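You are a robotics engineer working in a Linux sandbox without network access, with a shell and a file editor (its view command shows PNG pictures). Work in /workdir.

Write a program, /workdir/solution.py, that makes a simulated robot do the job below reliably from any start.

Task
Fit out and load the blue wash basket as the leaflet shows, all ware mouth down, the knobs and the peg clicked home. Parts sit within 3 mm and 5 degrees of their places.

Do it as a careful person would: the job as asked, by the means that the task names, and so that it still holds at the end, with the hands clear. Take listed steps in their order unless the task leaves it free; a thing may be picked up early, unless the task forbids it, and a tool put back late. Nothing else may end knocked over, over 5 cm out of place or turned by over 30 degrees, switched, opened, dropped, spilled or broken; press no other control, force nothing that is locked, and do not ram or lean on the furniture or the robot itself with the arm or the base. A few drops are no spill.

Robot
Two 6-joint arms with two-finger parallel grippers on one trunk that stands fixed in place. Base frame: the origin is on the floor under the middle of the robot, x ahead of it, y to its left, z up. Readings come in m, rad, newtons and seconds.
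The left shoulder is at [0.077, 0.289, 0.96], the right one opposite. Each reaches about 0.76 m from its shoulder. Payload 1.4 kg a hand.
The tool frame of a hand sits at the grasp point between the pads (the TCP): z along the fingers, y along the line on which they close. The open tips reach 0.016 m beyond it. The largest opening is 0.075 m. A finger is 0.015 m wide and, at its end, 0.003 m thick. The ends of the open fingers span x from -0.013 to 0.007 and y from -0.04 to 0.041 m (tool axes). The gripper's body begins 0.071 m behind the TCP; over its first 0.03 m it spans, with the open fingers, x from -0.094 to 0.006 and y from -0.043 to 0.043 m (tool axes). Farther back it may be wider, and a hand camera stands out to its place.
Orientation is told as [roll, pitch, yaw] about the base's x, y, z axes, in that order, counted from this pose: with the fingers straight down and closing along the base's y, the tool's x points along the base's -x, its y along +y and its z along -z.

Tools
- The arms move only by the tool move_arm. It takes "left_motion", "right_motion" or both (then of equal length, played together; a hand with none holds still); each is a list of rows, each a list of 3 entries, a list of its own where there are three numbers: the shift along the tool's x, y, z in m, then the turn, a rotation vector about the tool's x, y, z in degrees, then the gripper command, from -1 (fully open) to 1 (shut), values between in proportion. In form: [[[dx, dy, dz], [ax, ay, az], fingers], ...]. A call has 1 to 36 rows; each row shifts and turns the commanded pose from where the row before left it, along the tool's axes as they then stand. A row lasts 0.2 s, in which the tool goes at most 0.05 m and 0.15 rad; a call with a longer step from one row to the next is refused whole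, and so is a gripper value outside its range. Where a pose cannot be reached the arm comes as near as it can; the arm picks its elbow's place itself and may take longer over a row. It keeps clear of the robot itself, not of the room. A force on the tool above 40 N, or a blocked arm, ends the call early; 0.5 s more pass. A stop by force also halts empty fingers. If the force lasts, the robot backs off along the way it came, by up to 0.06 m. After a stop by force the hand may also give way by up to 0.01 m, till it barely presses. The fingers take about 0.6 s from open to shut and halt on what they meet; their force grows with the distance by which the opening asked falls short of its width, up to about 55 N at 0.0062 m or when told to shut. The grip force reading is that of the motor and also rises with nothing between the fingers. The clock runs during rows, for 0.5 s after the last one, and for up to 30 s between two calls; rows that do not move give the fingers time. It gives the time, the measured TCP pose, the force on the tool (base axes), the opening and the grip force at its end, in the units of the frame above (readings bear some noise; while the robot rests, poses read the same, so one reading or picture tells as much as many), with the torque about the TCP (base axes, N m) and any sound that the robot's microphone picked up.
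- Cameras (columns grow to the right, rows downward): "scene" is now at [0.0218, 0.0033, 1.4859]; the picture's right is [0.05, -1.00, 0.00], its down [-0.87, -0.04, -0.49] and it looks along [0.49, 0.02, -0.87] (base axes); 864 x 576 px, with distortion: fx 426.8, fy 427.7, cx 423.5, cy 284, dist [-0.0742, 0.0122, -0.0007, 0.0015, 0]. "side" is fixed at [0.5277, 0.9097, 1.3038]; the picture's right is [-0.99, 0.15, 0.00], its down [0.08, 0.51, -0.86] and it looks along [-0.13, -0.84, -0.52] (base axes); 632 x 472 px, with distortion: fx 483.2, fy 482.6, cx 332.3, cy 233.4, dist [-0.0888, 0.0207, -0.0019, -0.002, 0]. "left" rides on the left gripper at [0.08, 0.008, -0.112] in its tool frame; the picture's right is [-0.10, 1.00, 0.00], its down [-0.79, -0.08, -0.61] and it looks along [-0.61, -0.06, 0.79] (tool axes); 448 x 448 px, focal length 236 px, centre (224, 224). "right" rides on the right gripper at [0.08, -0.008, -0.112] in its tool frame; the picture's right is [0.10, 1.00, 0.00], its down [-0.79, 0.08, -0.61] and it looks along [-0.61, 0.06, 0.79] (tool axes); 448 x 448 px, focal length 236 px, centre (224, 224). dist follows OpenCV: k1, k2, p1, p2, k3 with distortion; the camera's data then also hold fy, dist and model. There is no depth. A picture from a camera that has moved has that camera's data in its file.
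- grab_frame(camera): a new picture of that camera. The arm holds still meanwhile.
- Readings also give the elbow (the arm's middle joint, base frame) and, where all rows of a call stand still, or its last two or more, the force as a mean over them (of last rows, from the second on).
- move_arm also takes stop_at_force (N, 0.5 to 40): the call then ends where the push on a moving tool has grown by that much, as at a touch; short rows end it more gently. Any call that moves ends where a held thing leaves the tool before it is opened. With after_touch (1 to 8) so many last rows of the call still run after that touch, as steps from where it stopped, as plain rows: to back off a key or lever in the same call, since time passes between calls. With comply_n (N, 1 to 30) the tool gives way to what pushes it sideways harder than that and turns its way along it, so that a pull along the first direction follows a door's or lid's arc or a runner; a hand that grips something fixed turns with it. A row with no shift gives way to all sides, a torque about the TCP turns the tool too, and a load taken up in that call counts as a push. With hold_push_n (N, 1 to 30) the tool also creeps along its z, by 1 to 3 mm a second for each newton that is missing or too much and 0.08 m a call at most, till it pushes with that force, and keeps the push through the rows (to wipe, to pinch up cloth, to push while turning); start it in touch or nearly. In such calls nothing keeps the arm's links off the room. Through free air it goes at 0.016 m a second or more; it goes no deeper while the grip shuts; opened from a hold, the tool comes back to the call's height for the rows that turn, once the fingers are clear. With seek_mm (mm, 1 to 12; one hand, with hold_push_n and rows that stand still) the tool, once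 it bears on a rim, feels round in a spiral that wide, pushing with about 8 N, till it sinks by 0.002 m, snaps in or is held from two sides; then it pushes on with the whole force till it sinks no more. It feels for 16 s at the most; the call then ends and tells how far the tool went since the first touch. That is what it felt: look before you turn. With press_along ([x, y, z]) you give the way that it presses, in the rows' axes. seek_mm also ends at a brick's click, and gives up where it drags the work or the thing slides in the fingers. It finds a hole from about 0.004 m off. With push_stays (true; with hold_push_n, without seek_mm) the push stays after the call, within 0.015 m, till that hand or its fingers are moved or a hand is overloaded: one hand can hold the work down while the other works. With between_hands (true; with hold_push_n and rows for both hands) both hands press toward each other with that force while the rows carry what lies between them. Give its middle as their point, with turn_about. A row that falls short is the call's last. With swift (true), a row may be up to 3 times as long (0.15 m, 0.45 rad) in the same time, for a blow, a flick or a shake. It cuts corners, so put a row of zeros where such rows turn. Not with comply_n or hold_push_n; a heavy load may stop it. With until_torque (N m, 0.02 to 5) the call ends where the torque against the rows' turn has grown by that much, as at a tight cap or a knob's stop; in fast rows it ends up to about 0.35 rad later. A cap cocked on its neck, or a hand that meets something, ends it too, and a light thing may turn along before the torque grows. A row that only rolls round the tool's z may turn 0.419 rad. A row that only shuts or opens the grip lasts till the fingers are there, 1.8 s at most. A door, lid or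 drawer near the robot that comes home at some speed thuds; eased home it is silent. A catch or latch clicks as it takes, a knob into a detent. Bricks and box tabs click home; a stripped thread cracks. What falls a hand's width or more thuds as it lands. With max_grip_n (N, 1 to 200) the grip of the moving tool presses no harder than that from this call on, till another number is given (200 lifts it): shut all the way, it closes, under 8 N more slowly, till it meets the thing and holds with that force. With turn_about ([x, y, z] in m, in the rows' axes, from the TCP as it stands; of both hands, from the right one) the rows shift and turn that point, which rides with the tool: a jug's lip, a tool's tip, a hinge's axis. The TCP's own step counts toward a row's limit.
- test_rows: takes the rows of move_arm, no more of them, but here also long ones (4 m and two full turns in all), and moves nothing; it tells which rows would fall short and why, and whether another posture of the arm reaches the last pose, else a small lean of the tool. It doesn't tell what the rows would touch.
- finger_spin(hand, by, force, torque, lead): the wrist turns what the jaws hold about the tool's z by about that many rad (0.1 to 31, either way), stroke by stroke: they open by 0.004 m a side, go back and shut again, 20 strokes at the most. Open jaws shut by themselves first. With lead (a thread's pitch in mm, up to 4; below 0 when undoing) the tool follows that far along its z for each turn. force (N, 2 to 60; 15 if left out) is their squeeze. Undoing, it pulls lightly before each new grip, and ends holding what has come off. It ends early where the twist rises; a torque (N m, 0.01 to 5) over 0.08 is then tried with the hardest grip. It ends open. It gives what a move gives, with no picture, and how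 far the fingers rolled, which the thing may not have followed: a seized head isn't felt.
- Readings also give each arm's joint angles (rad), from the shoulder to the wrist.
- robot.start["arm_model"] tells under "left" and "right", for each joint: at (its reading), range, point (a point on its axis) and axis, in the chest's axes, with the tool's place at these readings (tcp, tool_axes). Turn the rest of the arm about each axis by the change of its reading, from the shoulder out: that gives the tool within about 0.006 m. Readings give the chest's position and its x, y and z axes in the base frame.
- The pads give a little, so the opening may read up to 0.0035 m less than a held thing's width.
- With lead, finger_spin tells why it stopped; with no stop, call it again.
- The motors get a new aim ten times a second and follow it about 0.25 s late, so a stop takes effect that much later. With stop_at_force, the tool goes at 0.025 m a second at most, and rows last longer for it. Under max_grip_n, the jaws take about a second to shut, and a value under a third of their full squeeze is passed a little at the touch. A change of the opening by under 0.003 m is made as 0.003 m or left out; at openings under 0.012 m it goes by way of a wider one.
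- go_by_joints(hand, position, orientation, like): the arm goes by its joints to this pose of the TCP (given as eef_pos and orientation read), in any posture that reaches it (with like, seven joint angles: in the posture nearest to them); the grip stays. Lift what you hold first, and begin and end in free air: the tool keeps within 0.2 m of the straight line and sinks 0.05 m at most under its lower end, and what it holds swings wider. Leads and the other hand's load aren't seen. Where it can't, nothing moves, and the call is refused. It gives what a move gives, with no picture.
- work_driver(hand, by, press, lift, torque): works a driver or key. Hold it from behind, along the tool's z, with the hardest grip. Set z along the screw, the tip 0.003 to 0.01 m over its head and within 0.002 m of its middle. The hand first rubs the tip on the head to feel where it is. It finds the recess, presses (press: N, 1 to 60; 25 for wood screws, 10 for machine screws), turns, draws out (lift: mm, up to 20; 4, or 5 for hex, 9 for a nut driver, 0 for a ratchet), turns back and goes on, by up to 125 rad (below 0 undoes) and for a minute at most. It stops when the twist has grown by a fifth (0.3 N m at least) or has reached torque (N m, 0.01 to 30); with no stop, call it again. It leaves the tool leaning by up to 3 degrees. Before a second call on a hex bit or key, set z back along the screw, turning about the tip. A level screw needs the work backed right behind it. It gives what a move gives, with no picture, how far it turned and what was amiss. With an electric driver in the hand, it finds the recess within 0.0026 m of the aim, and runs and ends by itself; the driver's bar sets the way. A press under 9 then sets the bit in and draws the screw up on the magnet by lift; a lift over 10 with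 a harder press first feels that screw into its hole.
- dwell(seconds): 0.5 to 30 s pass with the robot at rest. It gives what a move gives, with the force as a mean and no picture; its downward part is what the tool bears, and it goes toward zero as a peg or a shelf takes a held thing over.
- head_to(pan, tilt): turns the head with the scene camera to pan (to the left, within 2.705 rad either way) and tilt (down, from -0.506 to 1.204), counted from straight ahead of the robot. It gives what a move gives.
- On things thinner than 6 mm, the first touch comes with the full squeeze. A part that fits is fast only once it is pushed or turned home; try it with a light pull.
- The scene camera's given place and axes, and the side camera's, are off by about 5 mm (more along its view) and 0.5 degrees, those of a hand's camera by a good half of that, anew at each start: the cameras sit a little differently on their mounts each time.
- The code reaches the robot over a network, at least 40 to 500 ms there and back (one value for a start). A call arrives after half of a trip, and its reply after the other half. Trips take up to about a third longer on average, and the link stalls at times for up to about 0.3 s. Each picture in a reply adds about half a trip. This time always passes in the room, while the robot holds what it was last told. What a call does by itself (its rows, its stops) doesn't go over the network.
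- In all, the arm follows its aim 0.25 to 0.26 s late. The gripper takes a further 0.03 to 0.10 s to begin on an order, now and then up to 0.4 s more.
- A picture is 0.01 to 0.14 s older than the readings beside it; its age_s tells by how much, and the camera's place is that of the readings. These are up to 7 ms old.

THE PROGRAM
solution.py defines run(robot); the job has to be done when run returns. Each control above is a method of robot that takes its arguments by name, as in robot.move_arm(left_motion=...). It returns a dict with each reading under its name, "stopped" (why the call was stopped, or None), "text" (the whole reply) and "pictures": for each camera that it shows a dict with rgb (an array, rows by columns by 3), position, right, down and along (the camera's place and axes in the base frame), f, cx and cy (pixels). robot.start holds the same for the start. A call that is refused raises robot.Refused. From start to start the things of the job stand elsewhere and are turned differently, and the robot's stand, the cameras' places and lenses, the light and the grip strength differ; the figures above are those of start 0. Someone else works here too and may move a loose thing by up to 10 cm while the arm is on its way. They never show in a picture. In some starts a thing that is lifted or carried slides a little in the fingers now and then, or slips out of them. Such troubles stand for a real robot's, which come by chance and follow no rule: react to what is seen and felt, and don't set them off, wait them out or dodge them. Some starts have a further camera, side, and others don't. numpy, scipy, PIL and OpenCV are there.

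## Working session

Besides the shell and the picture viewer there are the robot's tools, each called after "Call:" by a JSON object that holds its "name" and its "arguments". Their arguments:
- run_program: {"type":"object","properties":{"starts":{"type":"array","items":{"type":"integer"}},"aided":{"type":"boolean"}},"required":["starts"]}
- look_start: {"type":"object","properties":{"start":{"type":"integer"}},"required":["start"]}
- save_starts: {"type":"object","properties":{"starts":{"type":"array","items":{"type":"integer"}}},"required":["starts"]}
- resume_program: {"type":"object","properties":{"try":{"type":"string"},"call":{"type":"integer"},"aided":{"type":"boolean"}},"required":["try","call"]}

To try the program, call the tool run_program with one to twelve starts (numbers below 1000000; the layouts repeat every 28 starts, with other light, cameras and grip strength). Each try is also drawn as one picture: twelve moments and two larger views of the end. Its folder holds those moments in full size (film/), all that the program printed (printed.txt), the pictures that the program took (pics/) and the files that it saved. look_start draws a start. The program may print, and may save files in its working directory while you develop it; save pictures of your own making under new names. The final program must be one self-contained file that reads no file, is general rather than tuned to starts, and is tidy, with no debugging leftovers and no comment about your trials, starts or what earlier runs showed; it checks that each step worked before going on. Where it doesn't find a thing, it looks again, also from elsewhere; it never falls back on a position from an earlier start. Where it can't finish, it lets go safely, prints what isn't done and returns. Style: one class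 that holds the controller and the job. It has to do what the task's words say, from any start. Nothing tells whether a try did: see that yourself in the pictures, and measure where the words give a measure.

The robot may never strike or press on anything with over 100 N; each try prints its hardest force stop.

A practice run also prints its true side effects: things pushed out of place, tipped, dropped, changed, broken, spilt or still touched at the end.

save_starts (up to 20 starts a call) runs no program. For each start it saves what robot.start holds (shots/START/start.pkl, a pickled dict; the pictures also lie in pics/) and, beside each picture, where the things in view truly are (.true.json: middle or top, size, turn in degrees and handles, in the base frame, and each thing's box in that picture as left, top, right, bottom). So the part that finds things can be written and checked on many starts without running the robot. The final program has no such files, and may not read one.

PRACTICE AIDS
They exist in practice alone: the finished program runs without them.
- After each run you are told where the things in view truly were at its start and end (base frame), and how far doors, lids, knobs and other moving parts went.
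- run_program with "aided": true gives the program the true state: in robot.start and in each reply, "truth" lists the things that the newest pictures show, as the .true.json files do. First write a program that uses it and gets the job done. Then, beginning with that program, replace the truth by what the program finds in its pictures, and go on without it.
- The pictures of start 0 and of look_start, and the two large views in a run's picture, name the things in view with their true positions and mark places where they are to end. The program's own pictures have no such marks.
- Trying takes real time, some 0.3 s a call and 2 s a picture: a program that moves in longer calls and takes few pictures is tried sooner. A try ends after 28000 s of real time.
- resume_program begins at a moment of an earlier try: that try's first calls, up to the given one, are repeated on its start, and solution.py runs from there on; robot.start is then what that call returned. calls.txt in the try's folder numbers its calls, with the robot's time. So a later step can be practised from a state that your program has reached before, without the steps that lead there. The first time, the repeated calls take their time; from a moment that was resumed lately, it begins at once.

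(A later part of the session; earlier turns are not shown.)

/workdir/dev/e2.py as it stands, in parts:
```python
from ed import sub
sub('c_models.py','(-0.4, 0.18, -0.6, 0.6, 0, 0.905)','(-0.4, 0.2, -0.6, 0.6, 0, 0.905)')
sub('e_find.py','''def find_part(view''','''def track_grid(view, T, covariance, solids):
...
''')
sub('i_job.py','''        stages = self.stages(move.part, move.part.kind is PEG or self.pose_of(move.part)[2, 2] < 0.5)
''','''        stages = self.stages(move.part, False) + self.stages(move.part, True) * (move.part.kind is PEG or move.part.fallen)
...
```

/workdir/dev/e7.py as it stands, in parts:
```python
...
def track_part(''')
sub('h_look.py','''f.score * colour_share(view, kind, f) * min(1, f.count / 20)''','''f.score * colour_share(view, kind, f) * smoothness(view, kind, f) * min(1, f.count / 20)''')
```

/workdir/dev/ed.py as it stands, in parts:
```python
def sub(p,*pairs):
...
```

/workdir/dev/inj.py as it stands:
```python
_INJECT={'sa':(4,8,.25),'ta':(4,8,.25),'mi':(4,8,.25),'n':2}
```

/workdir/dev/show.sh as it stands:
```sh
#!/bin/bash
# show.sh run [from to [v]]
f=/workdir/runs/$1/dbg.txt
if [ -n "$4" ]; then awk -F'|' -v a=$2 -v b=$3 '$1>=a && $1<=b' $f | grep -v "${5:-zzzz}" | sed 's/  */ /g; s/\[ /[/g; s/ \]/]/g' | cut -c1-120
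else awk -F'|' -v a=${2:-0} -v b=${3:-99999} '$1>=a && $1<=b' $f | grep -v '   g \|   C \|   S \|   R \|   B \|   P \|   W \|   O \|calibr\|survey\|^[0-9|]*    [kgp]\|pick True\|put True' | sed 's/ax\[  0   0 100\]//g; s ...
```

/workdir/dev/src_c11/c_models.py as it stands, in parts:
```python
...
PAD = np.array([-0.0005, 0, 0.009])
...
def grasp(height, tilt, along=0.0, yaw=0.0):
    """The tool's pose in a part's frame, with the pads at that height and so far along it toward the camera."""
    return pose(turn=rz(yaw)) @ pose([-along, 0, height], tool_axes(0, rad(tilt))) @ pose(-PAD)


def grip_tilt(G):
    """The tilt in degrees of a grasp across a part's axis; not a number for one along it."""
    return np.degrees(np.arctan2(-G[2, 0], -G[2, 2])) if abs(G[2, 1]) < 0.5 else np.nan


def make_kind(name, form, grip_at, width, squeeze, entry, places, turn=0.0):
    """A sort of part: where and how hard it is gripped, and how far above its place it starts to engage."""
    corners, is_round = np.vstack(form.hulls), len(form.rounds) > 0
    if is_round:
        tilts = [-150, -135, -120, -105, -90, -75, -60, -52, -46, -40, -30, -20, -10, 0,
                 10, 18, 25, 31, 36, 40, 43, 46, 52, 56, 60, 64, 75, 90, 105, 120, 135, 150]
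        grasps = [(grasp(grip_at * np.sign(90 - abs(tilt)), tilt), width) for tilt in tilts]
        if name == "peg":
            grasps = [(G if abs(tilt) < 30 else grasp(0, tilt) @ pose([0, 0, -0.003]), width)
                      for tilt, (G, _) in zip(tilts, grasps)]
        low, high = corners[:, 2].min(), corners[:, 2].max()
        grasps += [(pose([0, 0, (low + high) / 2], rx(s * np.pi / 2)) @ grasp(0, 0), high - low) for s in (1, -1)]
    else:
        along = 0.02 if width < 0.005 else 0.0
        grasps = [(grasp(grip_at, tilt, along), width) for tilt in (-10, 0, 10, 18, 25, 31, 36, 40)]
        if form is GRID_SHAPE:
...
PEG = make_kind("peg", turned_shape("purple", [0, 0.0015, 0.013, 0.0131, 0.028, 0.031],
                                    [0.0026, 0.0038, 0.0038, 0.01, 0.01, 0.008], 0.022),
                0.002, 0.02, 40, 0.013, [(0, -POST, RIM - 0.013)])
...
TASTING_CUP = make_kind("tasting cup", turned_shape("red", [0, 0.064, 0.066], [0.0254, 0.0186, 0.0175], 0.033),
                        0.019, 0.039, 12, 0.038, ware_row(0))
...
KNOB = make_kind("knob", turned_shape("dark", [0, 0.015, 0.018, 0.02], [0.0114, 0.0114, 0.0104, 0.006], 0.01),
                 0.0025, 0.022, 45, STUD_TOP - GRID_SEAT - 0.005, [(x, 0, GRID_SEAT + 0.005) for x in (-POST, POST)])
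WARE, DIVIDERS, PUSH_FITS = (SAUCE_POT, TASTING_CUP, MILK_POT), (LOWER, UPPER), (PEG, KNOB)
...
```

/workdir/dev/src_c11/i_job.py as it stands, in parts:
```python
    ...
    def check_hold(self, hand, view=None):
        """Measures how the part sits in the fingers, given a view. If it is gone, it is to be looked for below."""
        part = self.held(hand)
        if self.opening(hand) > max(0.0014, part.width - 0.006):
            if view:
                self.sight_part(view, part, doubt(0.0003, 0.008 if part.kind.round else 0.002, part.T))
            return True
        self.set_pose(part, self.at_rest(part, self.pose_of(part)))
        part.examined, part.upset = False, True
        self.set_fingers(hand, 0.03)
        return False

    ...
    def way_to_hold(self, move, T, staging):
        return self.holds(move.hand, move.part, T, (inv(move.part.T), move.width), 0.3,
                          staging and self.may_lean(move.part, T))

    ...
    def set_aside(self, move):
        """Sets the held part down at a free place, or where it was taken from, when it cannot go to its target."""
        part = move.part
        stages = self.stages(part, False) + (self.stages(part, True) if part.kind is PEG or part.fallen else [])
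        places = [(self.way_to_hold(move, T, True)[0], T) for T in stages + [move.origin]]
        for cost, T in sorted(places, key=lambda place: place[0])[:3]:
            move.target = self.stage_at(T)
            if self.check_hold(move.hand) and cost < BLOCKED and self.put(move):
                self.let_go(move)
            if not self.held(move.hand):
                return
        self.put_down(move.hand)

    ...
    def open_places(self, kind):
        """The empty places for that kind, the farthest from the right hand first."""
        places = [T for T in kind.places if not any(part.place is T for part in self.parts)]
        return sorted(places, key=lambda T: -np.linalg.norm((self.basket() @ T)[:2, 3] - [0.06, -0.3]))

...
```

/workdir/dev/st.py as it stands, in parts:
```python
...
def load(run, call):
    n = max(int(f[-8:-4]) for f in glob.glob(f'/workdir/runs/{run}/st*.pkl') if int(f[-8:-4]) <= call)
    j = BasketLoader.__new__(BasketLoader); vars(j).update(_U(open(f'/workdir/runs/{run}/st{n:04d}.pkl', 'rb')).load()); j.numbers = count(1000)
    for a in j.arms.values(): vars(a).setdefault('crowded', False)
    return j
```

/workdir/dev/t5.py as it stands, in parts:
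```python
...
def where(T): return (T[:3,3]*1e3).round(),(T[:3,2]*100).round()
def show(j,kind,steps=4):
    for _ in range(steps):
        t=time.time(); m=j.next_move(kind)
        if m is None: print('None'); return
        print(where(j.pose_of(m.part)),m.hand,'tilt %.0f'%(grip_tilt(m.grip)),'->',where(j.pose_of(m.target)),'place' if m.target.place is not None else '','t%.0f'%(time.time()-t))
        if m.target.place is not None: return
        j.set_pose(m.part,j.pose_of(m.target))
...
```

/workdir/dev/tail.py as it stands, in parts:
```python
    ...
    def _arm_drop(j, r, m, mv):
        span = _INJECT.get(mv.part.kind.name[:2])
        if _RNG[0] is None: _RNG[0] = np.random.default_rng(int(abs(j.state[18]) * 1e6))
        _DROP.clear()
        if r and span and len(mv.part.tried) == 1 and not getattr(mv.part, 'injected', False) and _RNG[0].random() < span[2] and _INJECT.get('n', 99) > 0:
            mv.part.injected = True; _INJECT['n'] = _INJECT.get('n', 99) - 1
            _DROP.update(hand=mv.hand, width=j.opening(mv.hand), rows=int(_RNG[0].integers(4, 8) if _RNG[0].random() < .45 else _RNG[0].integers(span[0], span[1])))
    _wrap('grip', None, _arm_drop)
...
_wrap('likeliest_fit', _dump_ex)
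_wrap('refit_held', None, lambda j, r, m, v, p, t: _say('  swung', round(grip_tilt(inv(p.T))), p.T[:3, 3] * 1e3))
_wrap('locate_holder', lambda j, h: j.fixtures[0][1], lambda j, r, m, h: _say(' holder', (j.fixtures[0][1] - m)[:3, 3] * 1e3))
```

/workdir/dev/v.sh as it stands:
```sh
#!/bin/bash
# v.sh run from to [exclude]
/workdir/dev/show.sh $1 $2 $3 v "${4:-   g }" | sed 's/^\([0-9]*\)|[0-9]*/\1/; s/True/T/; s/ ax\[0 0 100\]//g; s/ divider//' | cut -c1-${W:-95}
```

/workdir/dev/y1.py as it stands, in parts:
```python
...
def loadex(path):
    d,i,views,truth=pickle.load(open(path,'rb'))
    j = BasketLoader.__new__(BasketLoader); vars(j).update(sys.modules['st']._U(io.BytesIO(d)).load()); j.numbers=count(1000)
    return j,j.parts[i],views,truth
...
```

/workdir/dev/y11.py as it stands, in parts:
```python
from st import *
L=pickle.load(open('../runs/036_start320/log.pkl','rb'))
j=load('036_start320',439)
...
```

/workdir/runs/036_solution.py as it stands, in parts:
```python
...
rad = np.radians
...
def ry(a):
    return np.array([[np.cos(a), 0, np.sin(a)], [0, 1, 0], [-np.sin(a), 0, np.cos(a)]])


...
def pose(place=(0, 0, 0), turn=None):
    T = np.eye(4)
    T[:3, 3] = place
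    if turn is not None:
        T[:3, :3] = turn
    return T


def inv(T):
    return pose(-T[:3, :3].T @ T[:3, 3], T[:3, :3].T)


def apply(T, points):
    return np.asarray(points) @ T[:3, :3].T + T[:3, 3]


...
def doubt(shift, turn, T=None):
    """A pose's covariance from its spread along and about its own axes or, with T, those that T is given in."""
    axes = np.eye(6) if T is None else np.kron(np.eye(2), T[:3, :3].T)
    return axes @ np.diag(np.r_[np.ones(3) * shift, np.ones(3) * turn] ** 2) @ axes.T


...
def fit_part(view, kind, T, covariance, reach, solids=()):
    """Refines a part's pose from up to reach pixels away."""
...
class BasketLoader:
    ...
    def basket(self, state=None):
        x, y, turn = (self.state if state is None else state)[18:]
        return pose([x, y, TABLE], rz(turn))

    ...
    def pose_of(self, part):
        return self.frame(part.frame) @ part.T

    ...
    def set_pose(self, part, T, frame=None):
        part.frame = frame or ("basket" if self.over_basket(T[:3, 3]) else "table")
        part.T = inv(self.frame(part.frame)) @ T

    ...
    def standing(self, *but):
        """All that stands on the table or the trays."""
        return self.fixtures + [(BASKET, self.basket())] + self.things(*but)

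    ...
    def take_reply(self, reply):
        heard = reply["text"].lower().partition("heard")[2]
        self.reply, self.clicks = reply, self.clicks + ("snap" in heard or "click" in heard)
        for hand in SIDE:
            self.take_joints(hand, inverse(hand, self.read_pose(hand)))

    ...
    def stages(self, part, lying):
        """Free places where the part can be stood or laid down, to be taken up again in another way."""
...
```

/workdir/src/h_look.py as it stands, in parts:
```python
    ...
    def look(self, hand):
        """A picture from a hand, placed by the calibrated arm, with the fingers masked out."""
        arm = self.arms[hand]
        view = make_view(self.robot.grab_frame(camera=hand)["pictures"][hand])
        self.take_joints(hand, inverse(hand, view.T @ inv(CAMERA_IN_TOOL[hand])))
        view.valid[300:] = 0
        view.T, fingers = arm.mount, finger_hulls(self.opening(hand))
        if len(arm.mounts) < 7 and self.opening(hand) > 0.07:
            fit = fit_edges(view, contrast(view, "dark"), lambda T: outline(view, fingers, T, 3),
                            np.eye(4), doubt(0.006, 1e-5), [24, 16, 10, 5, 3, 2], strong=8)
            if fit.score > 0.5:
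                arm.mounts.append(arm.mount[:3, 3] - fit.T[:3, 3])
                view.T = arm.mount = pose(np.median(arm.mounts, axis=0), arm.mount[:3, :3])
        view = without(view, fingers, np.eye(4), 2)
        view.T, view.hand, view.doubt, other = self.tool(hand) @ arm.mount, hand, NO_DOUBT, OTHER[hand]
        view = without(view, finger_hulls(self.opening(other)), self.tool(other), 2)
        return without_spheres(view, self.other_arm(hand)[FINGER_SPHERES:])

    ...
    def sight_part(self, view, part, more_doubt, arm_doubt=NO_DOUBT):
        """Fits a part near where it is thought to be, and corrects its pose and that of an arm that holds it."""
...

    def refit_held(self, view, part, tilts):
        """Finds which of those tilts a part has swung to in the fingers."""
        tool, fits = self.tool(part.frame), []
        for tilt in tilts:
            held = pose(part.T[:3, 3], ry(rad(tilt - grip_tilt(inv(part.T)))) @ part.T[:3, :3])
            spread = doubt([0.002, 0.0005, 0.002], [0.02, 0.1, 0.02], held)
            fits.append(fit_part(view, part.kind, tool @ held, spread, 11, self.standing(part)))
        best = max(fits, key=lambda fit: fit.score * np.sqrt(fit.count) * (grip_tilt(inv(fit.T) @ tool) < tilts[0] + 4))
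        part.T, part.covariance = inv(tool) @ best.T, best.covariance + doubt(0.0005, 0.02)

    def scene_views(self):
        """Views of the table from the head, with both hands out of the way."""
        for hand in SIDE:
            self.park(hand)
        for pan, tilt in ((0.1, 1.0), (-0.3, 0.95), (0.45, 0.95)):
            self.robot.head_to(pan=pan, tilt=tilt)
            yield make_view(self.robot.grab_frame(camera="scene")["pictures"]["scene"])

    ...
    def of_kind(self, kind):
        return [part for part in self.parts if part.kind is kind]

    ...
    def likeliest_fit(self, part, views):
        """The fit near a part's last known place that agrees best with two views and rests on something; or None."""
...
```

```bash
cd /workdir/dev; cat > e9.py <<'E'
from ed import sub
sub('c_models.py','''        grasps = [(grasp(grip_at * np.sign(90 - abs(tilt)), tilt), width) for tilt in tilts]
''','''        heights = grip_at * np.sign(90 - np.abs(tilts))
        radii = np.interp([*heights, grip_at], form.rounds[:, 2:4].ravel(), form.rounds[:, 4:6].ravel())
        grasps = [(grasp(height, tilt), width + 2 * (radius - radii[-1]))
                  for height, tilt, radius in zip(heights, tilts, radii)]
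''')
sub('h_look.py',('    def refit_held(','    def scene_views('),'''    def refit_held(self, view, part, tilts, slide=0.002):
        """Finds which of those tilts a part has swung to in the fingers, where it may also have slid so far."""
        tool, fits, pivot = self.tool(part.frame), [], pose(PAD if part.kind in WARE else part.T[:3, 3])
        for tilt in tilts:
            held = pivot @ pose(turn=ry(rad(tilt - grip_tilt(inv(part.T))))) @ inv(pivot) @ part.T
            spread = doubt([slide, 0.0005, slide], [0.02, 0.1, 0.02], held)
            fits.append(fit_part(view, part.kind, tool @ held, spread, 5 + 3000 * slide, self.standing(part)))
        best = max(fits, key=lambda fit: fit.score * np.sqrt(fit.count) * (grip_tilt(inv(fit.T) @ tool) < tilts[0] + 4))
        if best.score > 0.5 or part.kind is PEG:
            part.T, part.covariance = inv(tool) @ best.T, best.covariance + doubt(0.0005, 0.02)

''')
sub('i_job.py','''            if view:
                self.sight_part(view, part, doubt(0.0003, 0.008 if part.kind.round else 0.002, part.T))
            return True
''','''            seen = not view or self.sight_part(view, part, doubt(0.0003, 0.008 if part.kind.round else 0.002, part.T))
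            if not seen and part.kind in (*WARE, KNOB):
                self.refit_held(view, part, np.arange(180, -180, -12), 0.007)
                part.fallen = part.fallen or self.pose_of(part)[2, 2] < 0.8
            return True
''')
E
python3 e9.py; cat > y12.py <<'E'
from st import *
from t5 import where
from y1 import ov
import time
L=pickle.load(open('../runs/036_start320/log.pkl','rb'))
def rep(n): r=dict(L[n][2]); r['pictures']={c:dict(p,rgb=cv2.imdecode(p['rgb'],1)) for c,p in r['pictures'].items()}; return r
j=load('036_start320',439); print([round(w*1e3) for G,w in TASTING_CUP.grasps],[round(w*1e3,1) for G,w in KNOB.grasps][:8],[round(w*1e3,1) for G,w in PEG.grasps][:8])
p=[q for q in j.of_kind(TASTING_CUP) if q.place is None][0]
j.robot=Record(grab_frame=lambda camera: rep(N)); j.take_reply(rep(447)); N=448
p.frame='right'; p.T=inv(grasp(.019,43)); p.width=.0391; p.covariance=doubt(.001,.03); j.arms['right'].grip=1
print(j.check_hold('right',j.look('right')),grip_tilt(inv(p.T)),p.T[:3,3])
j.take_reply(rep(449)); N=450; v=j.look('right'); t=time.time()
print(j.check_hold('right',v),grip_tilt(inv(p.T)),p.T[:3,3],apply(inv(p.T),PAD),p.fallen,where(j.pose_of(p)),time.time()-t)
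f=fit_part(v,p.kind,j.pose_of(p),doubt(.0005,.005),3); print(f.score,f.count)
move=Record(hand='right',part=p,width=.039)
print('seat',j.way_to_hold(move,j.basket()@j.open_places(TASTING_CUP)[0],False)[0]); t=time.time()
st=j.stages(p,False)+j.stages(p,True); r=sorted(((j.way_to_hold(move,T,True)[0],i) for i,T in enumerate(st)))
print([(round(c,1),where(st[i])) for c,i in r[:4]],[(round(c,1),where(st[i])) for c,i in r if st[i][2,2]>.9][:2],time.time()-t)
j=load('036_start320',473); j.parts=j.parts
from y1 import loadex
j,p,views,_=loadex('../runs/036_start320/ex0463.pkl'); j.set_pose(p,j.likeliest_fit(p,views).T); p.examined=True
import t5; t5.show(j,TASTING_CUP,5)
E
OMP_NUM_THREADS=1 python3 y12.py
```

```text
[47, 47, 47, 47, 43, 39, 39, 39, 39, 39, 39, 39, 39, 39, 39, 39, 39, 39, 39, 39, 39, 39, 39, 39, 39, 39, 39, 43, 47, 47, 47, 47, 66, 66] [np.float64(22.0), np.float64(22.0), np.float64(22.0), np.float64(22.0), np.float64(22.0), np.float64(22.0), np.float64(22.0), np.float64(22.0)] [20.0, 20.0, 20.0, 20.0, 20.0, 20.0, 20.0, 20.0]
True 42.77330778888148 [0.01  0.    0.022]
True -46.99759774386296 [-0.01  0.    0.03] [ 0.009 -0.     0.021] True (array([461.,  24., 840.]), array([-94.,  33.,   0.])) 1.8438522815704346
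0.9171776886892128 105.47543419925947
seat 244.06118092447667
[(np.float64(1.6), (array([ 442., -101.,  773.]), array([-87., -50.,   0.]))), (np.float64(1.6), (array([ 442., -161.,  773.]), array([-87., -50.,   0.]))), (np.float64(1.6), (array([ 502., -161.,  773.]), array([-87., -50.,   0.]))), (np.float64(1.7), (array([ 422., -241.,  773.]), array([-100.,    0.,    0.])))] [(np.float64(4.0), (array([ 422., -241.,  781.]), array([  0.,   0., 100.]))), (np.float64(4.2), (array([ 442., -161.,  781.]), array([  0.,   0., 100.])))] 2.6245343685150146
(array([449.,  25., 784.]), array([-49.,  14., -86.])) right tilt -90 -> (array([ 442., -161.,  773.]), array([ 50., -87.,   0.]))  t9
(array([ 442., -161.,  773.]), array([ 50., -87.,   0.])) right tilt 75 -> (array([ 482., -241.,  781.]), array([  0.,   0., 100.]))  t9
(array([ 482., -241.,  781.]), array([  0.,   0., 100.])) right tilt 18 -> (array([443.,  30., 780.]), array([  0.,   0., 100.])) place t2
```

```bash
cd /workdir/dev; cat > e10.py <<'E'
from ed import sub
sub('i_job.py','''        places = [(self.way_to_hold(move, T, True)[0], T) for T in stages + [move.origin]]
''','''        places = [(self.way_to_hold(move, T, True)[0] + 6 * (part.kind in WARE and T[2, 2] < 0.8), T)
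                  for T in stages + [move.origin]]
''')
E
python3 e10.py; sed -i "s/_RNG\[0\].random() < .45 else/_RNG[0].random() < _INJECT.get('early', .45) else/; s/_wrap('refit_held', None, lambda j, r, m, v, p, t:/_wrap('refit_held', None, lambda j, r, m, v, p, *t:/" tail.py; echo "_INJECT={'sa':(12,27,.6),'ta':(12,27,.8),'n':4,'early':0}" > inj.py; cd ..; CAP=750 HOOK=dev/inj.py ./dev.sh sa,ta; cp solution.py runs/037_solution.py; OMP_NUM_THREADS=1 timeout 300 python3 dev/smoke.py 028_start230 40 2>&1 | tail -2
```

```text
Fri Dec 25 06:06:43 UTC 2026
diverged 40 grab_frame
cpu 13 calls 40
```

Call:
{"name": "run_program", "arguments": {"starts": [314,316,318,319]}}

```text
start 314: the program ran to its end; ended at 2097 s after 684 calls; force stops 0; side effects: none; picture: runs/037_start314/film.png
truly, at the start (base frame, m): wash basket middle [0.508, 0.126, 0.789], turned -78.0 degrees; lower divider middle [0.413, 0.427, 0.767], turned -88.0 degrees; upper divider middle [0.481, 0.43, 0.767], turned -88.0 degrees; lower divider middle [0.447, 0.429, 0.767], turned -88.0 degrees; upper divider middle [0.515, 0.431, 0.767], turned -88.0 degrees; sauce pot middle [0.568, -0.16, 0.779], turned -90.0 degrees; sauce pot middle [0.485, -0.077, 0.779], turned -90.0 degrees; sauce pot middle [0.651, -0.243, 0.779], turned -90.0 degrees; tasting cup middle [0.485, -0.243, 0.781], turned -90.0 degrees; tasting cup middle [0.651, -0.077, 0.781], turned -90.0 degrees; tasting cup middle [0.485, -0.16, 0.781], turned -90.0 degrees; milk pot middle [0.568, -0.243, 0.779], turned -90.0 degrees; milk pot middle [0.568, -0.077, 0.779], turned -90.0 degrees; milk pot middle [0.651, -0.16, 0.779], turned -90.0 degrees; hold-down grid middle [0.628, 0.435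, 0.761], turned -88.0 degrees; lock knob middle [0.393, -0.053, 0.758], turned 31.0 degrees
truly, at the end (base frame, m): wash basket middle [0.436, 0.097, 0.789], turned -90.0 degrees; lower divider middle [0.413, 0.427, 0.767], turned -88.0 degrees; upper divider middle [0.481, 0.43, 0.767], turned -88.0 degrees; lower divider middle [0.447, 0.429, 0.767], turned -88.0 degrees; upper divider middle [0.515, 0.431, 0.767], turned -88.0 degrees; sauce pot middle [0.511, 0.096, 0.779], turned -43.0 degrees; sauce pot middle [0.512, 0.161, 0.779], turned -101.0 degrees; sauce pot middle [0.441, -0.045, 0.77], turned 20.0 degrees; tasting cup middle [0.446, 0.097, 0.781], turned -36.0 degrees; tasting cup middle [0.445, 0.031, 0.781], turned -23.0 degrees; tasting cup middle [0.446, 0.163, 0.781], turned -38.0 degrees; milk pot middle [0.568, -0.243, 0.779], turned -90.0 degrees; milk pot middle [0.57, -0.083, 0.779], turned -87.0 degrees; milk pot middle [0.651, -0.16, 0.779], turned -90.0 degrees; hold-down grid middle [0.628, 0.435, 0.761], turned -88.0 degrees; lock knob middle [0.393, -0.053, 0.758], turned 31.0 degrees
Not done: 1 x peg
Not done: 2 x lower divider
Not done: 2 x upper divider
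Not done: 1 x sauce pot
Not done: 3 x milk pot
Not done: 1 x grid
Not done: 2 x knob
cpu 1127 calls 684

start 316: the program ran to its end; ended at 2130 s after 751 calls; force stops 0; side effects: none; picture: runs/037_start316/film.png
truly, at the start (base frame, m): wash basket middle [0.539, 0.131, 0.789], turned 169.0 degrees; lower divider middle [0.4, 0.445, 0.767], turned -90.0 degrees; upper divider middle [0.468, 0.445, 0.767], turned -90.0 degrees; lower divider middle [0.434, 0.445, 0.767], turned -90.0 degrees; upper divider middle [0.502, 0.445, 0.767], turned -90.0 degrees; sauce pot middle [0.565, -0.162, 0.779], turned -89.0 degrees; sauce pot middle [0.481, -0.08, 0.779], turned -89.0 degrees; sauce pot middle [0.649, -0.244, 0.779], turned -89.0 degrees; tasting cup middle [0.483, -0.246, 0.781], turned -89.0 degrees; tasting cup middle [0.647, -0.078, 0.781], turned -89.0 degrees; tasting cup middle [0.482, -0.163, 0.781], turned -89.0 degrees; milk pot middle [0.566, -0.245, 0.779], turned -89.0 degrees; milk pot middle [0.564, -0.079, 0.779], turned -89.0 degrees; milk pot middle [0.648, -0.161, 0.779], turned -89.0 degrees; hold-down grid middle [0.655, 0.483, 0.761], turned 171.0 degrees; lock knob middle [0.378, -0.053, 0.758], turned -122.0 degrees
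truly, at the end (base frame, m): wash basket middle [0.433, 0.102, 0.789], turned -91.0 degrees; lower divider middle [0.4, 0.445, 0.767], turned -90.0 degrees; upper divider middle [0.468, 0.445, 0.767], turned -90.0 degrees; lower divider middle [0.434, 0.445, 0.767], turned -90.0 degrees; upper divider middle [0.502, 0.445, 0.767], turned -90.0 degrees; sauce pot middle [0.509, 0.168, 0.779], turned -62.0 degrees; sauce pot middle [0.657, 0.119, 0.762], turned 78.0 degrees; sauce pot middle [0.508, 0.102, 0.779], turned 20.0 degrees; tasting cup middle [0.444, 0.168, 0.781], turned -32.0 degrees; tasting cup middle [0.465, 0.059, 0.769], turned -50.0 degrees; tasting cup middle [0.681, 0.114, 0.764], turned 79.0 degrees; milk pot middle [0.566, -0.245, 0.779], turned -89.0 degrees; milk pot middle [0.564, -0.079, 0.779], turned -89.0 degrees; milk pot middle [0.648, -0.161, 0.779], turned -89.0 degrees; hold-down grid middle [0.655, 0.483, 0.761], turned 171.0 degrees; lock knob middle [0.378, -0.053, 0.758], turned -122.0 degrees
cpu 879 calls 751

start 318: the program ran to its end; ended at 2241 s after 751 calls; force stops 0; side effects: none; picture: runs/037_start318/film.png
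truly, at the start (base frame, m): wash basket middle [0.371, 0.125, 0.789], turned -6.0 degrees; lower divider middle [0.309, 0.473, 0.767], turned -95.0 degrees; upper divider middle [0.376, 0.467, 0.767], turned -95.0 degrees; lower divider middle [0.343, 0.47, 0.767], turned -95.0 degrees; upper divider middle [0.41, 0.465, 0.767], turned -95.0 degrees; sauce pot middle [0.468, -0.16, 0.779], turned -90.0 degrees; sauce pot middle [0.385, -0.077, 0.779], turned -90.0 degrees; sauce pot middle [0.551, -0.243, 0.779], turned -90.0 degrees; tasting cup middle [0.385, -0.243, 0.781], turned -90.0 degrees; tasting cup middle [0.551, -0.077, 0.781], turned -90.0 degrees; tasting cup middle [0.385, -0.16, 0.781], turned -90.0 degrees; milk pot middle [0.468, -0.243, 0.779], turned -90.0 degrees; milk pot middle [0.468, -0.077, 0.779], turned -90.0 degrees; milk pot middle [0.551, -0.16, 0.779], turned -90.0 degrees; hold-down grid middle [0.57, 0.519, 0.761], turned -101.0 degrees; lock knob middle [0.279, -0.075, 0.758], turned -17.0 degrees
truly, at the end (base frame, m): wash basket middle [0.384, 0.102, 0.789], turned -88.0 degrees; lower divider middle [0.311, 0.473, 0.767], turned -95.0 degrees; upper divider middle [0.377, 0.468, 0.767], turned -95.0 degrees; lower divider middle [0.343, 0.471, 0.767], turned -95.0 degrees; upper divider middle [0.411, 0.465, 0.767], turned -95.0 degrees; sauce pot middle [0.337, 0.142, 0.77], turned 70.0 degrees; sauce pot middle [0.456, 0.169, 0.779], turned -82.0 degrees; sauce pot middle [0.458, 0.103, 0.779], turned -60.0 degrees; tasting cup middle [0.398, 0.175, 0.781], turned -39.0 degrees; tasting cup middle [0.394, 0.101, 0.781], turned -87.0 degrees; tasting cup middle [0.393, 0.035, 0.781], turned -108.0 degrees; milk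 pot middle [0.468, -0.243, 0.779], turned -90.0 degrees; milk pot middle [0.463, -0.086, 0.779], turned -88.0 degrees; milk pot middle [0.551, -0.16, 0.779], turned -90.0 degrees; hold-down grid middle [0.57, 0.519, 0.761], turned -101.0 degrees; lock knob middle [0.279, -0.075, 0.758], turned -16.0 degrees
cpu 1473 calls 751

start 319: the program ran to its end; ended at 1561 s after 506 calls; force stops 0; side effects: none; picture: runs/037_start319/film.png
truly, at the start (base frame, m): wash basket middle [0.526, 0.008, 0.789], turned 91.0 degrees; lower divider middle [0.413, 0.306, 0.767], turned -92.0 degrees; upper divider middle [0.481, 0.304, 0.767], turned -92.0 degrees; lower divider middle [0.447, 0.305, 0.767], turned -92.0 degrees; upper divider middle [0.515, 0.303, 0.767], turned -92.0 degrees; sauce pot middle [0.57, -0.302, 0.779], turned -91.0 degrees; sauce pot middle [0.489, -0.217, 0.779], turned -91.0 degrees; sauce pot middle [0.651, -0.387, 0.779], turned -91.0 degrees; tasting cup middle [0.485, -0.383, 0.781], turned -91.0 degrees; tasting cup middle [0.655, -0.221, 0.781], turned -91.0 degrees; tasting cup middle [0.487, -0.3, 0.781], turned -91.0 degrees; milk pot middle [0.568, -0.385, 0.779], turned -91.0 degrees; milk pot middle [0.572, -0.219, 0.779], turned -91.0 degrees; milk pot middle [0.653, -0.304, 0.779], turned -91.0 degrees; hold-down grid middle [0.686, 0.375, 0.761], turned -119.0 degrees; lock knob middle [0.422, -0.195, 0.758], turned -118.0 degrees
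truly, at the end (base frame, m): wash basket middle [0.429, -0.004, 0.789], turned -92.0 degrees; lower divider middle [0.413, 0.306, 0.767], turned -92.0 degrees; upper divider middle [0.481, 0.304, 0.767], turned -92.0 degrees; lower divider middle [0.447, 0.305, 0.767], turned -92.0 degrees; upper divider middle [0.515, 0.303, 0.767], turned -92.0 degrees; sauce pot middle [0.504, -0.007, 0.779], turned -54.0 degrees; sauce pot middle [0.507, 0.059, 0.779], turned -66.0 degrees; sauce pot middle [0.782, -0.449, 0.762], turned -118.0 degrees; tasting cup middle [0.443, 0.06, 0.781], turned -4.0 degrees; tasting cup middle [0.439, -0.07, 0.781], turned -30.0 degrees; tasting cup middle [0.44, -0.004, 0.781], turned -47.0 degrees; milk pot middle [0.568, -0.385, 0.779], turned -91.0 degrees; milk pot middle [0.57, -0.22, 0.779], turned -90.0 degrees; milk pot middle [0.653, -0.304, 0.779], turned -91.0 degrees; hold-down grid middle [0.686, 0.375, 0.761], turned -119.0 degrees; lock knob middle [0.422, -0.195, 0.758], turned -118.0 degrees
Not done: 1 x peg
Not done: 2 x lower divider
Not done: 2 x upper divider
Not done: 1 x sauce pot
Not done: 3 x milk pot
Not done: 1 x grid
Not done: 2 x knob
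cpu 1316 calls 506
```

```bash
cd /workdir; for s in 314 316; do echo "== $s"; W=135 dev/v.sh 037_start$s 40 800 | grep -E "INJECT|examine|search|PLAN|pick F|put F|set_aside|STEP|CHECK.*False|swung|refind" | sed 's/tasting cup/cup/; s/sauce pot/pot/' | head -75; done
```

```text
== 314
48 examine knob T [390 -59 758] t5
52 examine knob T [358 -235 755] ax[-35 12 93] t6
56 examine peg T [398 -232 758] ax[-14 -99 6] t6
56 PLAN pot [481 -85 779] left tilt 25 w42 -> place [511 153 778] t5
118 CHECK pot False [-0.5 -2.3 0.1] 
118 PLAN pot [509 154 779] left tilt 10 w42 -> place [511 153 778] t2
154 PLAN pot [570 -174 779] right tilt 31 w42 -> place [510 88 778] t3
165 INJECT row 11 of 19
167 put False
168 set_aside T
176 examine pot T [479 100 775] ax[-89 45 -4] t48
176 PLAN pot [479 100 775] ax[-89 45 -4] left tilt -46 w42 -> stage [603 220 771] t6
197 examine pot T [593 196 771] t52
197 PLAN pot [593 196 771] left tilt 18 w42 -> place [510 87 778] t3
229 PLAN pot [649 -253 779] right tilt 31 w42 -> place [509 21 778] t2
238 INJECT row 17 of 27
240 put False
241 set_aside T
247 examine pot False [509 25 779] t43
250 search pot T ['[472 -74 774] ax[76 -65 0]']
254 examine pot T [471 -73 768] ax[79 -61 -9] t11
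254 PLAN pot [471 -73 768] ax[79 -61 -9] right tilt 90 w45 -> stage [482 -160 774] ax[0 -100 0] t4
265 put False
270 examine pot False [483 -160 779] t50
273 search pot T ['[589 -10 766] ax[-9 100 0]']
277 examine pot T [606 -42 830] ax[9 99 14] t35
277 PLAN pot [606 -42 830] ax[9 99 14] left tilt -20 w42 -> stage [623 140 771] t3
282 pick False open 58.6 F 0
287 examine pot False [606 -42 830] ax[9 99 14] t34
290 search pot T ['[476 680 767] ax[57 82 0]']
295 examine pot False [476 680 767] ax[57 82 0] t7
298 search pot T ['[638 -224 774] ax[14 99 0]']
302 examine pot False [638 -224 774] ax[14 99 0] t42
305 search pot T ['[643 696 768] ax[-99 15 0]']
309 examine pot False [643 696 768] ax[-99 15 0] t5
312 search pot T ['[583 -12 774] ax[-4 -100 0]']
312 STEP pot False
316 examine pot False [583 -12 774] ax[-4 -100 0] t35
316 PLAN cup [482 -168 780] right tilt 31 w39 -> place [446 155 780] t6
364 CHECK cup False [-3.5 1. 0.] 
364 PLAN cup [446 159 781] left tilt -0 w39 -> place [444 155 780] t2
407 PLAN cup [481 -254 780] right tilt 25 w39 -> place [443 89 780] t4
417 INJECT row 9 of 21
419 put False
420 set_aside T
426 examine cup False [491 -12 781] t3
429 search cup T ['[653 -89 781]', '[509 -120 781] ax[0 1 100]']
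433 examine cup False [509 -120 781] ax[0 1 100] t9
436 search cup T ['[653 -89 781]', '[434 -146 781]']
440 examine cup T [431 -146 781] t6
440 PLAN cup [431 -146 781] right tilt 25 w39 -> place [445 89 780] t4
451 INJECT row 18 of 24
453 put False
454 set_aside T
462 examine cup T [444 89 781] t7
462 PLAN cup [444 89 781] left tilt -0 w39 -> place [444 89 780] t3
491 CHECK cup False [0.7 2.3 0.1] 
491 PLAN cup [447 88 781] left tilt 10 w39 -> place [445 89 780] t3
517 PLAN cup [654 -90 781] right tilt 40 w39 -> place [443 23 780] t2
554 STEP cup T
570 search pot T ['[522 564 766] ax[100 -8 0]']
574 examine pot False [522 564 766] ax[100 -8 0] t57
577 search pot T ['[338 -267 767] ax[-8 -100 0]']
582 examine pot T [273 -255 790] ax[85 9 52] t99
582 PLAN pot [273 -255 790] ax[85 9 52] right tilt 46 w42 -> stage [442 -120 779] t29
595 pick False open 58.4 F 0
600 examine pot T [266 -189 775] ax[8 100 2] t17
600 PLAN pot [266 -189 775] ax[8 100 2] right tilt 75 w42 -> stage [482 -160 779] t22
607 pick False open 57.0 F 0
607 PLAN pot [296 -169 774] ax[8 100 3] right tilt 64 w42 -> stage [442 -120 779] t26
615 pick False open 57.6 F 0
620 examine pot T [270 -155 773] ax[12 -94 -32] t16
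620 PLAN pot [270 -155 773] ax[12 -94 -32] right tilt -60 w42 -> stage [442 -120 779] t13
629 pick False open 57.8 F 0
634 examine pot T [255 -115 765] ax[14 -99 -7] t16
== 316
49 examine knob T [380 -58 758] t6
53 examine knob T [379 -132 758] t6
57 examine peg T [409 -253 765] ax[1 0 -100] t6
57 PLAN pot [482 -84 779] left tilt 25 w42 -> place [513 163 778] t5
68 INJECT row 7 of 21
70 put False
71 set_aside T
78 examine pot False [526 29 779] t45
81 search pot T ['[571 -167 779]', '[654 -249 779]', '[489 -52 779]']
85 examine pot T [489 -53 779] t10
85 PLAN pot [489 -53 779] left tilt 25 w42 -> place [513 163 778] t5
94 INJECT row 11 of 32
96 put False
97 set_aside T
103 examine pot False [507 34 779] t39
106 search pot T ['[573 -168 779]', '[654 -249 779]', '[780 318 767] ax[-13 99 0]']
110 examine pot T [780 313 783] ax[75 -66 -1] t33
110 PLAN pot [573 -168 779] right tilt 43 w42 -> place [514 163 778] t3
156 CHECK pot False [-1.4 1.5 0.] 
156 PLAN pot [515 164 779] left tilt 10 w42 -> place [514 163 778] t2
167 put False
173 examine pot T [516 167 779] t52
173 PLAN pot [516 167 779] left tilt -0 w42 -> place [513 164 778] t2
221 PLAN pot [650 -248 779] right tilt 36 w42 -> place [513 99 778] t3
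237 put False
248 set_aside T
253 examine pot T [423 -95 779] t11
253 PLAN pot [423 -95 779] left tilt 18 w42 -> place [513 97 778] t4
285 CHECK pot False [0.3 -0.8 0.] 
290 examine pot T [507 104 772] ax[99 -9 -8] t45
290 PLAN pot [507 104 772] ax[99 -9 -8] left tilt nan w62 -> stage [599 245 766] ax[-50 87 0] t5
300 pick False open 75.0 F 0
304 examine pot T [506 105 772] ax[99 -9 -10] t50
304 PLAN pot [506 105 772] ax[99 -9 -10] right tilt 120 w48 -> stage [481 -155 774] ax[-50 87 0] t6
315 put False
322 examine pot T [498 102 771] ax[99 -10 -7] t50
322 PLAN pot [498 102 771] ax[99 -10 -7] left tilt nan w62 -> stage [599 245 766] ax[-50 87 0] t5
332 put False
338 examine pot False [496 102 779] t47
341 search pot T ['[780 313 783] ax[75 -66 -1]', '[421 115 774] ax[54 -84 -1]']
345 examine pot T [423 116 770] ax[58 -81 -9] t59
345 PLAN pot [423 116 770] ax[58 -81 -9] right tilt -52 w42 -> stage [481 -155 779] t5
356 pick False open 58.1 F 0
361 examine pot T [424 118 770] ax[59 -80 -9] t72
361 PLAN pot [424 118 770] ax[59 -80 -9] right tilt -60 w42 -> stage [481 -155 779] t6
393 examine pot T [486 -174 803] t11
393 PLAN pot [486 -174 803] right tilt 36 w42 -> place [511 98 778] t3
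417 put False
419 put False
421 put False
423 put False
426 set_aside T
431 examine pot T [480 87 772] ax[91 -41 -1] t51
431 PLAN pot [480 87 772] ax[91 -41 -1] left tilt nan w62 -> stage [599 245 766] ax[-50 87 0] t9
454 examine pot T [608 247 763] ax[-56 83 -8] t70
454 PLAN pot [608 247 763] ax[-56 83 -8] left tilt -60 w42 -> stage [461 -95 779] t7
486 examine pot T [458 -93 779] t17
486 PLAN pot [458 -93 779] left tilt 25 w42 -> place [512 97 778] t5
529 CHECK pot False [-1.8 -4. 0.1] 
529 PLAN pot [509 100 779] left tilt 10 w42 -> place [513 98 778] t3
555 STEP pot False
555 PLAN cup [486 -251 780] ax[0 1 100] right tilt 36 w39 -> place [449 163 780] t10
594 PLAN cup [484 -176 780] right tilt 25 w39 -> place [448 99 780] t7
597 pick False open 55.6 F 0
602 examine cup False [484 -176 780] t3
623 search cup False ['[648 -87 781]']
643 search cup False ['[648 -87 781]']
663 search cup False ['[648 -87 781]']
683 search cup False ['[648 -87 781]']
683 PLAN cup [648 -87 781] right tilt 40 w39 -> place [448 99 780] t2
691 INJECT row 11 of 18
693 put False
694 set_aside T
701 examine cup T [469 57 771] ax[-78 -60 -14] t7
721 search cup False ['[469 57 771] ax[-78 -60 -14]']
```

```bash
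cd /workdir; for s in 318 319; do echo "== $s"; W=135 dev/v.sh 037_start$s 55 800 | grep -E "INJECT|examine|search|PLAN|pick F|put F|set_aside|STEP|CHECK.*False|swung|refind" | sed 's/tasting cup/cup/; s/sauce pot/pot/' | head -48; done; awk -F'|' '$1>=254 && $1<=266' runs/037_start314/dbg.txt | cut -c1-130; awk -F'|' '$1>=226 && $1<=240' runs/037_start316/dbg.txt | cut -c1-130;  awk -F'|' '$1>=158 && $1<=168' runs/037_start316/dbg.txt | cut -c1-130
```

```text
== 318
56 examine peg T [293 -238 756] ax[-24 -97 5] t6
56 PLAN pot [387 -80 778] left tilt 10 w42 -> place [463 166 778] t7
101 CHECK pot False [-0.4 -3.2 0.1] 
101 PLAN pot [459 168 779] left tilt -0 w42 -> place [462 168 778] t2
126 PLAN pot [484 -171 779] right tilt 25 w42 -> place [464 101 778] t4
138 INJECT row 12 of 24
140 put False
141 set_aside T
149 examine pot False [485 59 779] t43
152 search pot T ['[561 -252 779]', '[508 -34 766] ax[22 -98 0]']
157 examine pot T [500 -34 766] ax[16 -98 12] t9
157 PLAN pot [561 -252 779] right tilt 31 w42 -> place [466 100 778] t4
170 INJECT row 18 of 24
172 put False
173 set_aside T
180 examine pot T [466 102 779] t51
180 PLAN pot [466 102 779] left tilt -0 w42 -> place [465 101 778] t2
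216 PLAN pot [504 -34 766] ax[18 -97 13] left tilt 105 w48 -> stage [313 262 766] ax[50 87 0] t7
224 INJECT row 13 of 32
226 put False
227 set_aside T
233 examine pot False [420 157 779] t54
236 search pot T ['[318 552 774] ax[-99 17 0]']
240 examine pot False [318 552 774] ax[-99 17 0] t64
243 search pot T ['[301 374 766] ax[-17 -99 0]']
247 examine pot T [295 377 766] ax[-13 -99 -10] t59
247 PLAN pot [295 377 766] ax[-13 -99 -10] left tilt 75 w42 -> stage [513 262 771] t13
259 pick False open 58.2 F 0
264 examine pot False [305 385 766] ax[-19 -98 -10] t58
267 search pot T ['[311 -259 774] ax[-100 -9 0]']
272 examine pot T [249 -235 774] ax[9 -100 -2] t61
272 PLAN pot [249 -235 774] ax[9 -100 -2] right tilt 75 w42 -> stage [313 262 771] t8
283 pick False open 58.2 F 0
288 examine pot T [242 -242 774] ax[-7 -100 -5] t60
288 PLAN pot [242 -242 774] ax[-7 -100 -5] right tilt -75 w42 -> stage [554 -178 779] t5
298 pick False open 58.6 F 0
303 examine pot T [240 -247 773] ax[-7 -100 -3] t66
303 PLAN pot [240 -247 773] ax[-7 -100 -3] right tilt nan w62 -> stage [454 -98 774] ax[0 -100 0] t5
313 pick False open 74.9 F 0
317 examine pot T [241 -252 771] ax[-7 -100 -3] t76
317 PLAN pot [241 -252 771] ax[-7 -100 -3] right tilt nan w62 -> stage [454 -98 774] ax[0 -100 0] t6
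325 pick False open 74.9 F 0
329 examine pot T [242 -252 770] ax[-7 -100 -3] t61
329 PLAN pot [242 -252 770] ax[-7 -100 -3] right tilt nan w62 -> stage [454 -98 774] ax[0 -100 0] t5
338 pick False open 74.9 F 0
342 examine pot T [242 -252 770] ax[-7 -100 -3] t62
342 PLAN pot [242 -252 770] ax[-7 -100 -3] right tilt nan w62 -> stage [454 -98 774] ax[0 -100 0] t5
350 pick False open 74.9 F 0
== 319
60 examine knob T [414 -196 758] t5
64 examine knob T [419 -358 758] t6
68 examine peg T [336 -345 750] ax[53 -85 0] t6
68 PLAN pot [482 -217 778] right tilt 25 w42 -> place [502 58 778] t5
100 PLAN pot [560 -298 779] right tilt 18 w42 -> place [499 -6 778] t4
133 PLAN pot [642 -387 779] right tilt 31 w42 -> place [496 -71 778] t1
141 INJECT row 6 of 25
143 put False
144 set_aside T
150 examine pot False [633 -342 779] t36
153 search pot T ['[394 -380 766] ax[-100 -7 0]']
157 examine pot T [386 -374 769] ax[-4 95 -30] t63
157 PLAN pot [386 -374 769] ax[-4 95 -30] right tilt 75 w42 -> stage [418 -223 779] t7
160 pick False open 56.9 F 0
166 examine pot T [383 -369 777] ax[-3 96 -29] t64
166 PLAN pot [383 -369 777] ax[-3 96 -29] right tilt 64 w42 -> stage [418 -223 779] t8
180 pick False open 58.0 F 0
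186 examine pot T [385 -373 773] ax[-4 96 -27] t58
186 PLAN pot [385 -373 773] ax[-4 96 -27] right tilt 60 w42 -> stage [418 -223 779] t9
194 pick False open 56.9 F 0
200 examine pot T [385 -371 771] ax[-3 98 -20] t72
200 PLAN pot [385 -371 771] ax[-3 98 -20] right tilt 56 w42 -> stage [418 -223 779] t9
208 pick False open 56.9 F 0
214 examine pot T [385 -371 769] ax[-3 98 -18] t60
214 PLAN pot [385 -371 769] ax[-3 98 -18] right tilt 60 w42 -> stage [418 -223 779] t7
223 pick False open 58.3 F 0
229 examine pot False [387 -375 770] ax[-4 98 -17] t58
232 search pot T ['[394 -380 766] ax[-100 -7 0]']
236 examine pot False [394 -380 766] ax[-100 -7 0] t63
239 search pot T ['[756 163 766] ax[-13 99 0]']
244 examine pot False [756 163 766] ax[-13 99 0] t6
247 search pot T ['[755 156 770] ax[-11 -99 0]']
251 examine pot False [755 156 770] ax[-11 -99 0] t6
254 search pot T ['[335 -278 767] ax[-9 -100 0]']
254 STEP pot False
258 examine pot T [339 -284 768] ax[-9 -99 8] t70
258 PLAN cup [477 -385 780] ax[0 1 100] right tilt 18 w39 -> place [436 61 780] t6
283 PLAN cup [478 -304 780] ax[0 1 100] right tilt 10 w39 -> place [433 -3 780] t4
310 PLAN cup [649 -226 781] right tilt 36 w39 -> place [430 -68 780] t2
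318 INJECT row 9 of 30
320 put False
321 set_aside T
327 examine cup T [604 -187 781] t5
327 PLAN cup [604 -187 781] right tilt 25 w39 -> place [430 -68 780] t2
367 CHECK cup False [-2. 2.1 0.] 
367 PLAN cup [433 -66 781] ax[0 1 100] right tilt -0 w39 -> place [431 -68 780] t3
413 STEP cup T
430 PLAN pot [340 -284 768] ax[-9 -99 8] right tilt 75 w42 -> stage [478 -225 779] t18
254|626    P r tasti table True 0.96 n51 [ 2.   1.1 -0.4][-0.   0.1  0.1]
254|626    P r tasti table True 0.97 n142 [ 0.8 -0.4 -0. ][-0.1  0.   0.3]
254|626    P r milk  table True 0.43 n55 [-2.1 -3.6 -0.6][-0.   0.  -0.1]
254|626    P r milk  table True 0.75 n122 [ 3.2 -1.4 -0.2][ 0.   0.  -0.1]
254|626    P r knob table True 0.89 n94 [ 0.6 -1.5  0. ][-0.  0. -0.]
254|626    P r knob table True 0.97 n61 [ 1.5 -0.1 -0. ][ 0. -0. -0.]
254|626  examine sauce pot True [471 -73 768] ax[ 79 -61  -9]   t11
254|626 PLAN sauce pot [471 -73 768] ax[ 79 -61  -9] right tilt 90 w45 -> stage [ 482 -160  774] ax[   0 -100    0] t4
257|648    P r sauce table True 0.69 n84 [-0.1 -0.6 -0.3][-0.4  0.2 -0.4]
258|650     g True [-0.4 -0.2 -0.6][ 0.   0.1 -0.1] z58.3 [0.2 0.  0.6]
259|651     g True [ 0.7  0.7 -0.1][-0.  -0.1 -0.1] z36.7 [ 0.4  0.2 -0.1]
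260|653  pick True open 47.0 F 11
261|655     g True [-1.2 -0.6 -3.8][-0.3  0.6  0. ] z78.4 [ 0.1 -0.4 -0.5]
262|655    P r sauce right True 0.89 n118 [ 0.8 -0.5  0.5][ 1.2 -0.2  1.5]
265|662    O False [[0.7, -30.6, -26.5]]
265|662  put False
226|656     g True [0.5 0.5 0.5][ 0.1 -0.3  0.2] z63.1 [-1.6 -0.1  0.3]
227|657  pick True open 43.2 F 16
228|659     g True [-2.6 -0.8 -7. ][-0.2  0.9 -0.1] z102.9 [-0.1 -0.3 -0.7]
229|659    P r sauce right True 0.88 n105 [ 1.5 -0.1 -0.9][-0.7  0.4  0.5]
232|670    P r sauce right True 0.91 n108 [-0.1  0.  -0.2][-0.1  0.1 -0.4]
232|670    B r True 0.50 0.66 n229 [-0.6  2.8  0.1][-0.   0.1  0.2]
235|678    W l True 0.46 0.55 n435
235|678    P l sauce right True 0.76 n40 [ 0.1  0.1 -0.1][ 0.2 -0.2  0. ]
235|678    O True [[-3.9, 2.0, 48.7]]
236|680     g True [-0.8  0.4 -0.8][-0.1  0.3  0. ] z103.1 [ 1.7  1.6 -0.4]
237|682     g True [ 9.8  9.7 20.3][ 2.6 -2.9  0.1] z96.1 [0.1 0.8 2.4]
237|682  put False
238|686     g True [-0.6 -3.  -3.1][-0.8  0.4  0. ] z143.1 [-0.2 -0.6 -0.9]
239|686    P r sauce right True 0.84 n105 [-2.1 -1.7 -0.4][-16.3  21.6   0. ]
160|513    B l True 0.62 0.62 n496 [0.6 0.9 0. ][ 0.1 -0.  -0.1]
160|513    P l sauce basket True 0.86 n90 [-0.3 -0.4  0.2][ 0.1 -0.1 -0. ]
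161|516     g True [ 0.5 -0.5  1.2][-0.   0.1  0. ] z88.8 [0.1 0.3 0.1]
162|518     g True [ 0.2 -0.3  0.7][-0.  0.  0.] z66.2 [ 0.8 -0.9  0.1]
163|520  pick True open 42.6 F 13
164|522   STOP stopped in row 6 (left hand): the held thing left the tool; the commanded pose is now the measured one
164|522     g False [-0.3  0.5 -1.3][0.2 0.2 0. ] z111.9 [ 1.2 -0.6 -0.8]
167|526  lift False roll 0 gone
167|526  put False
```

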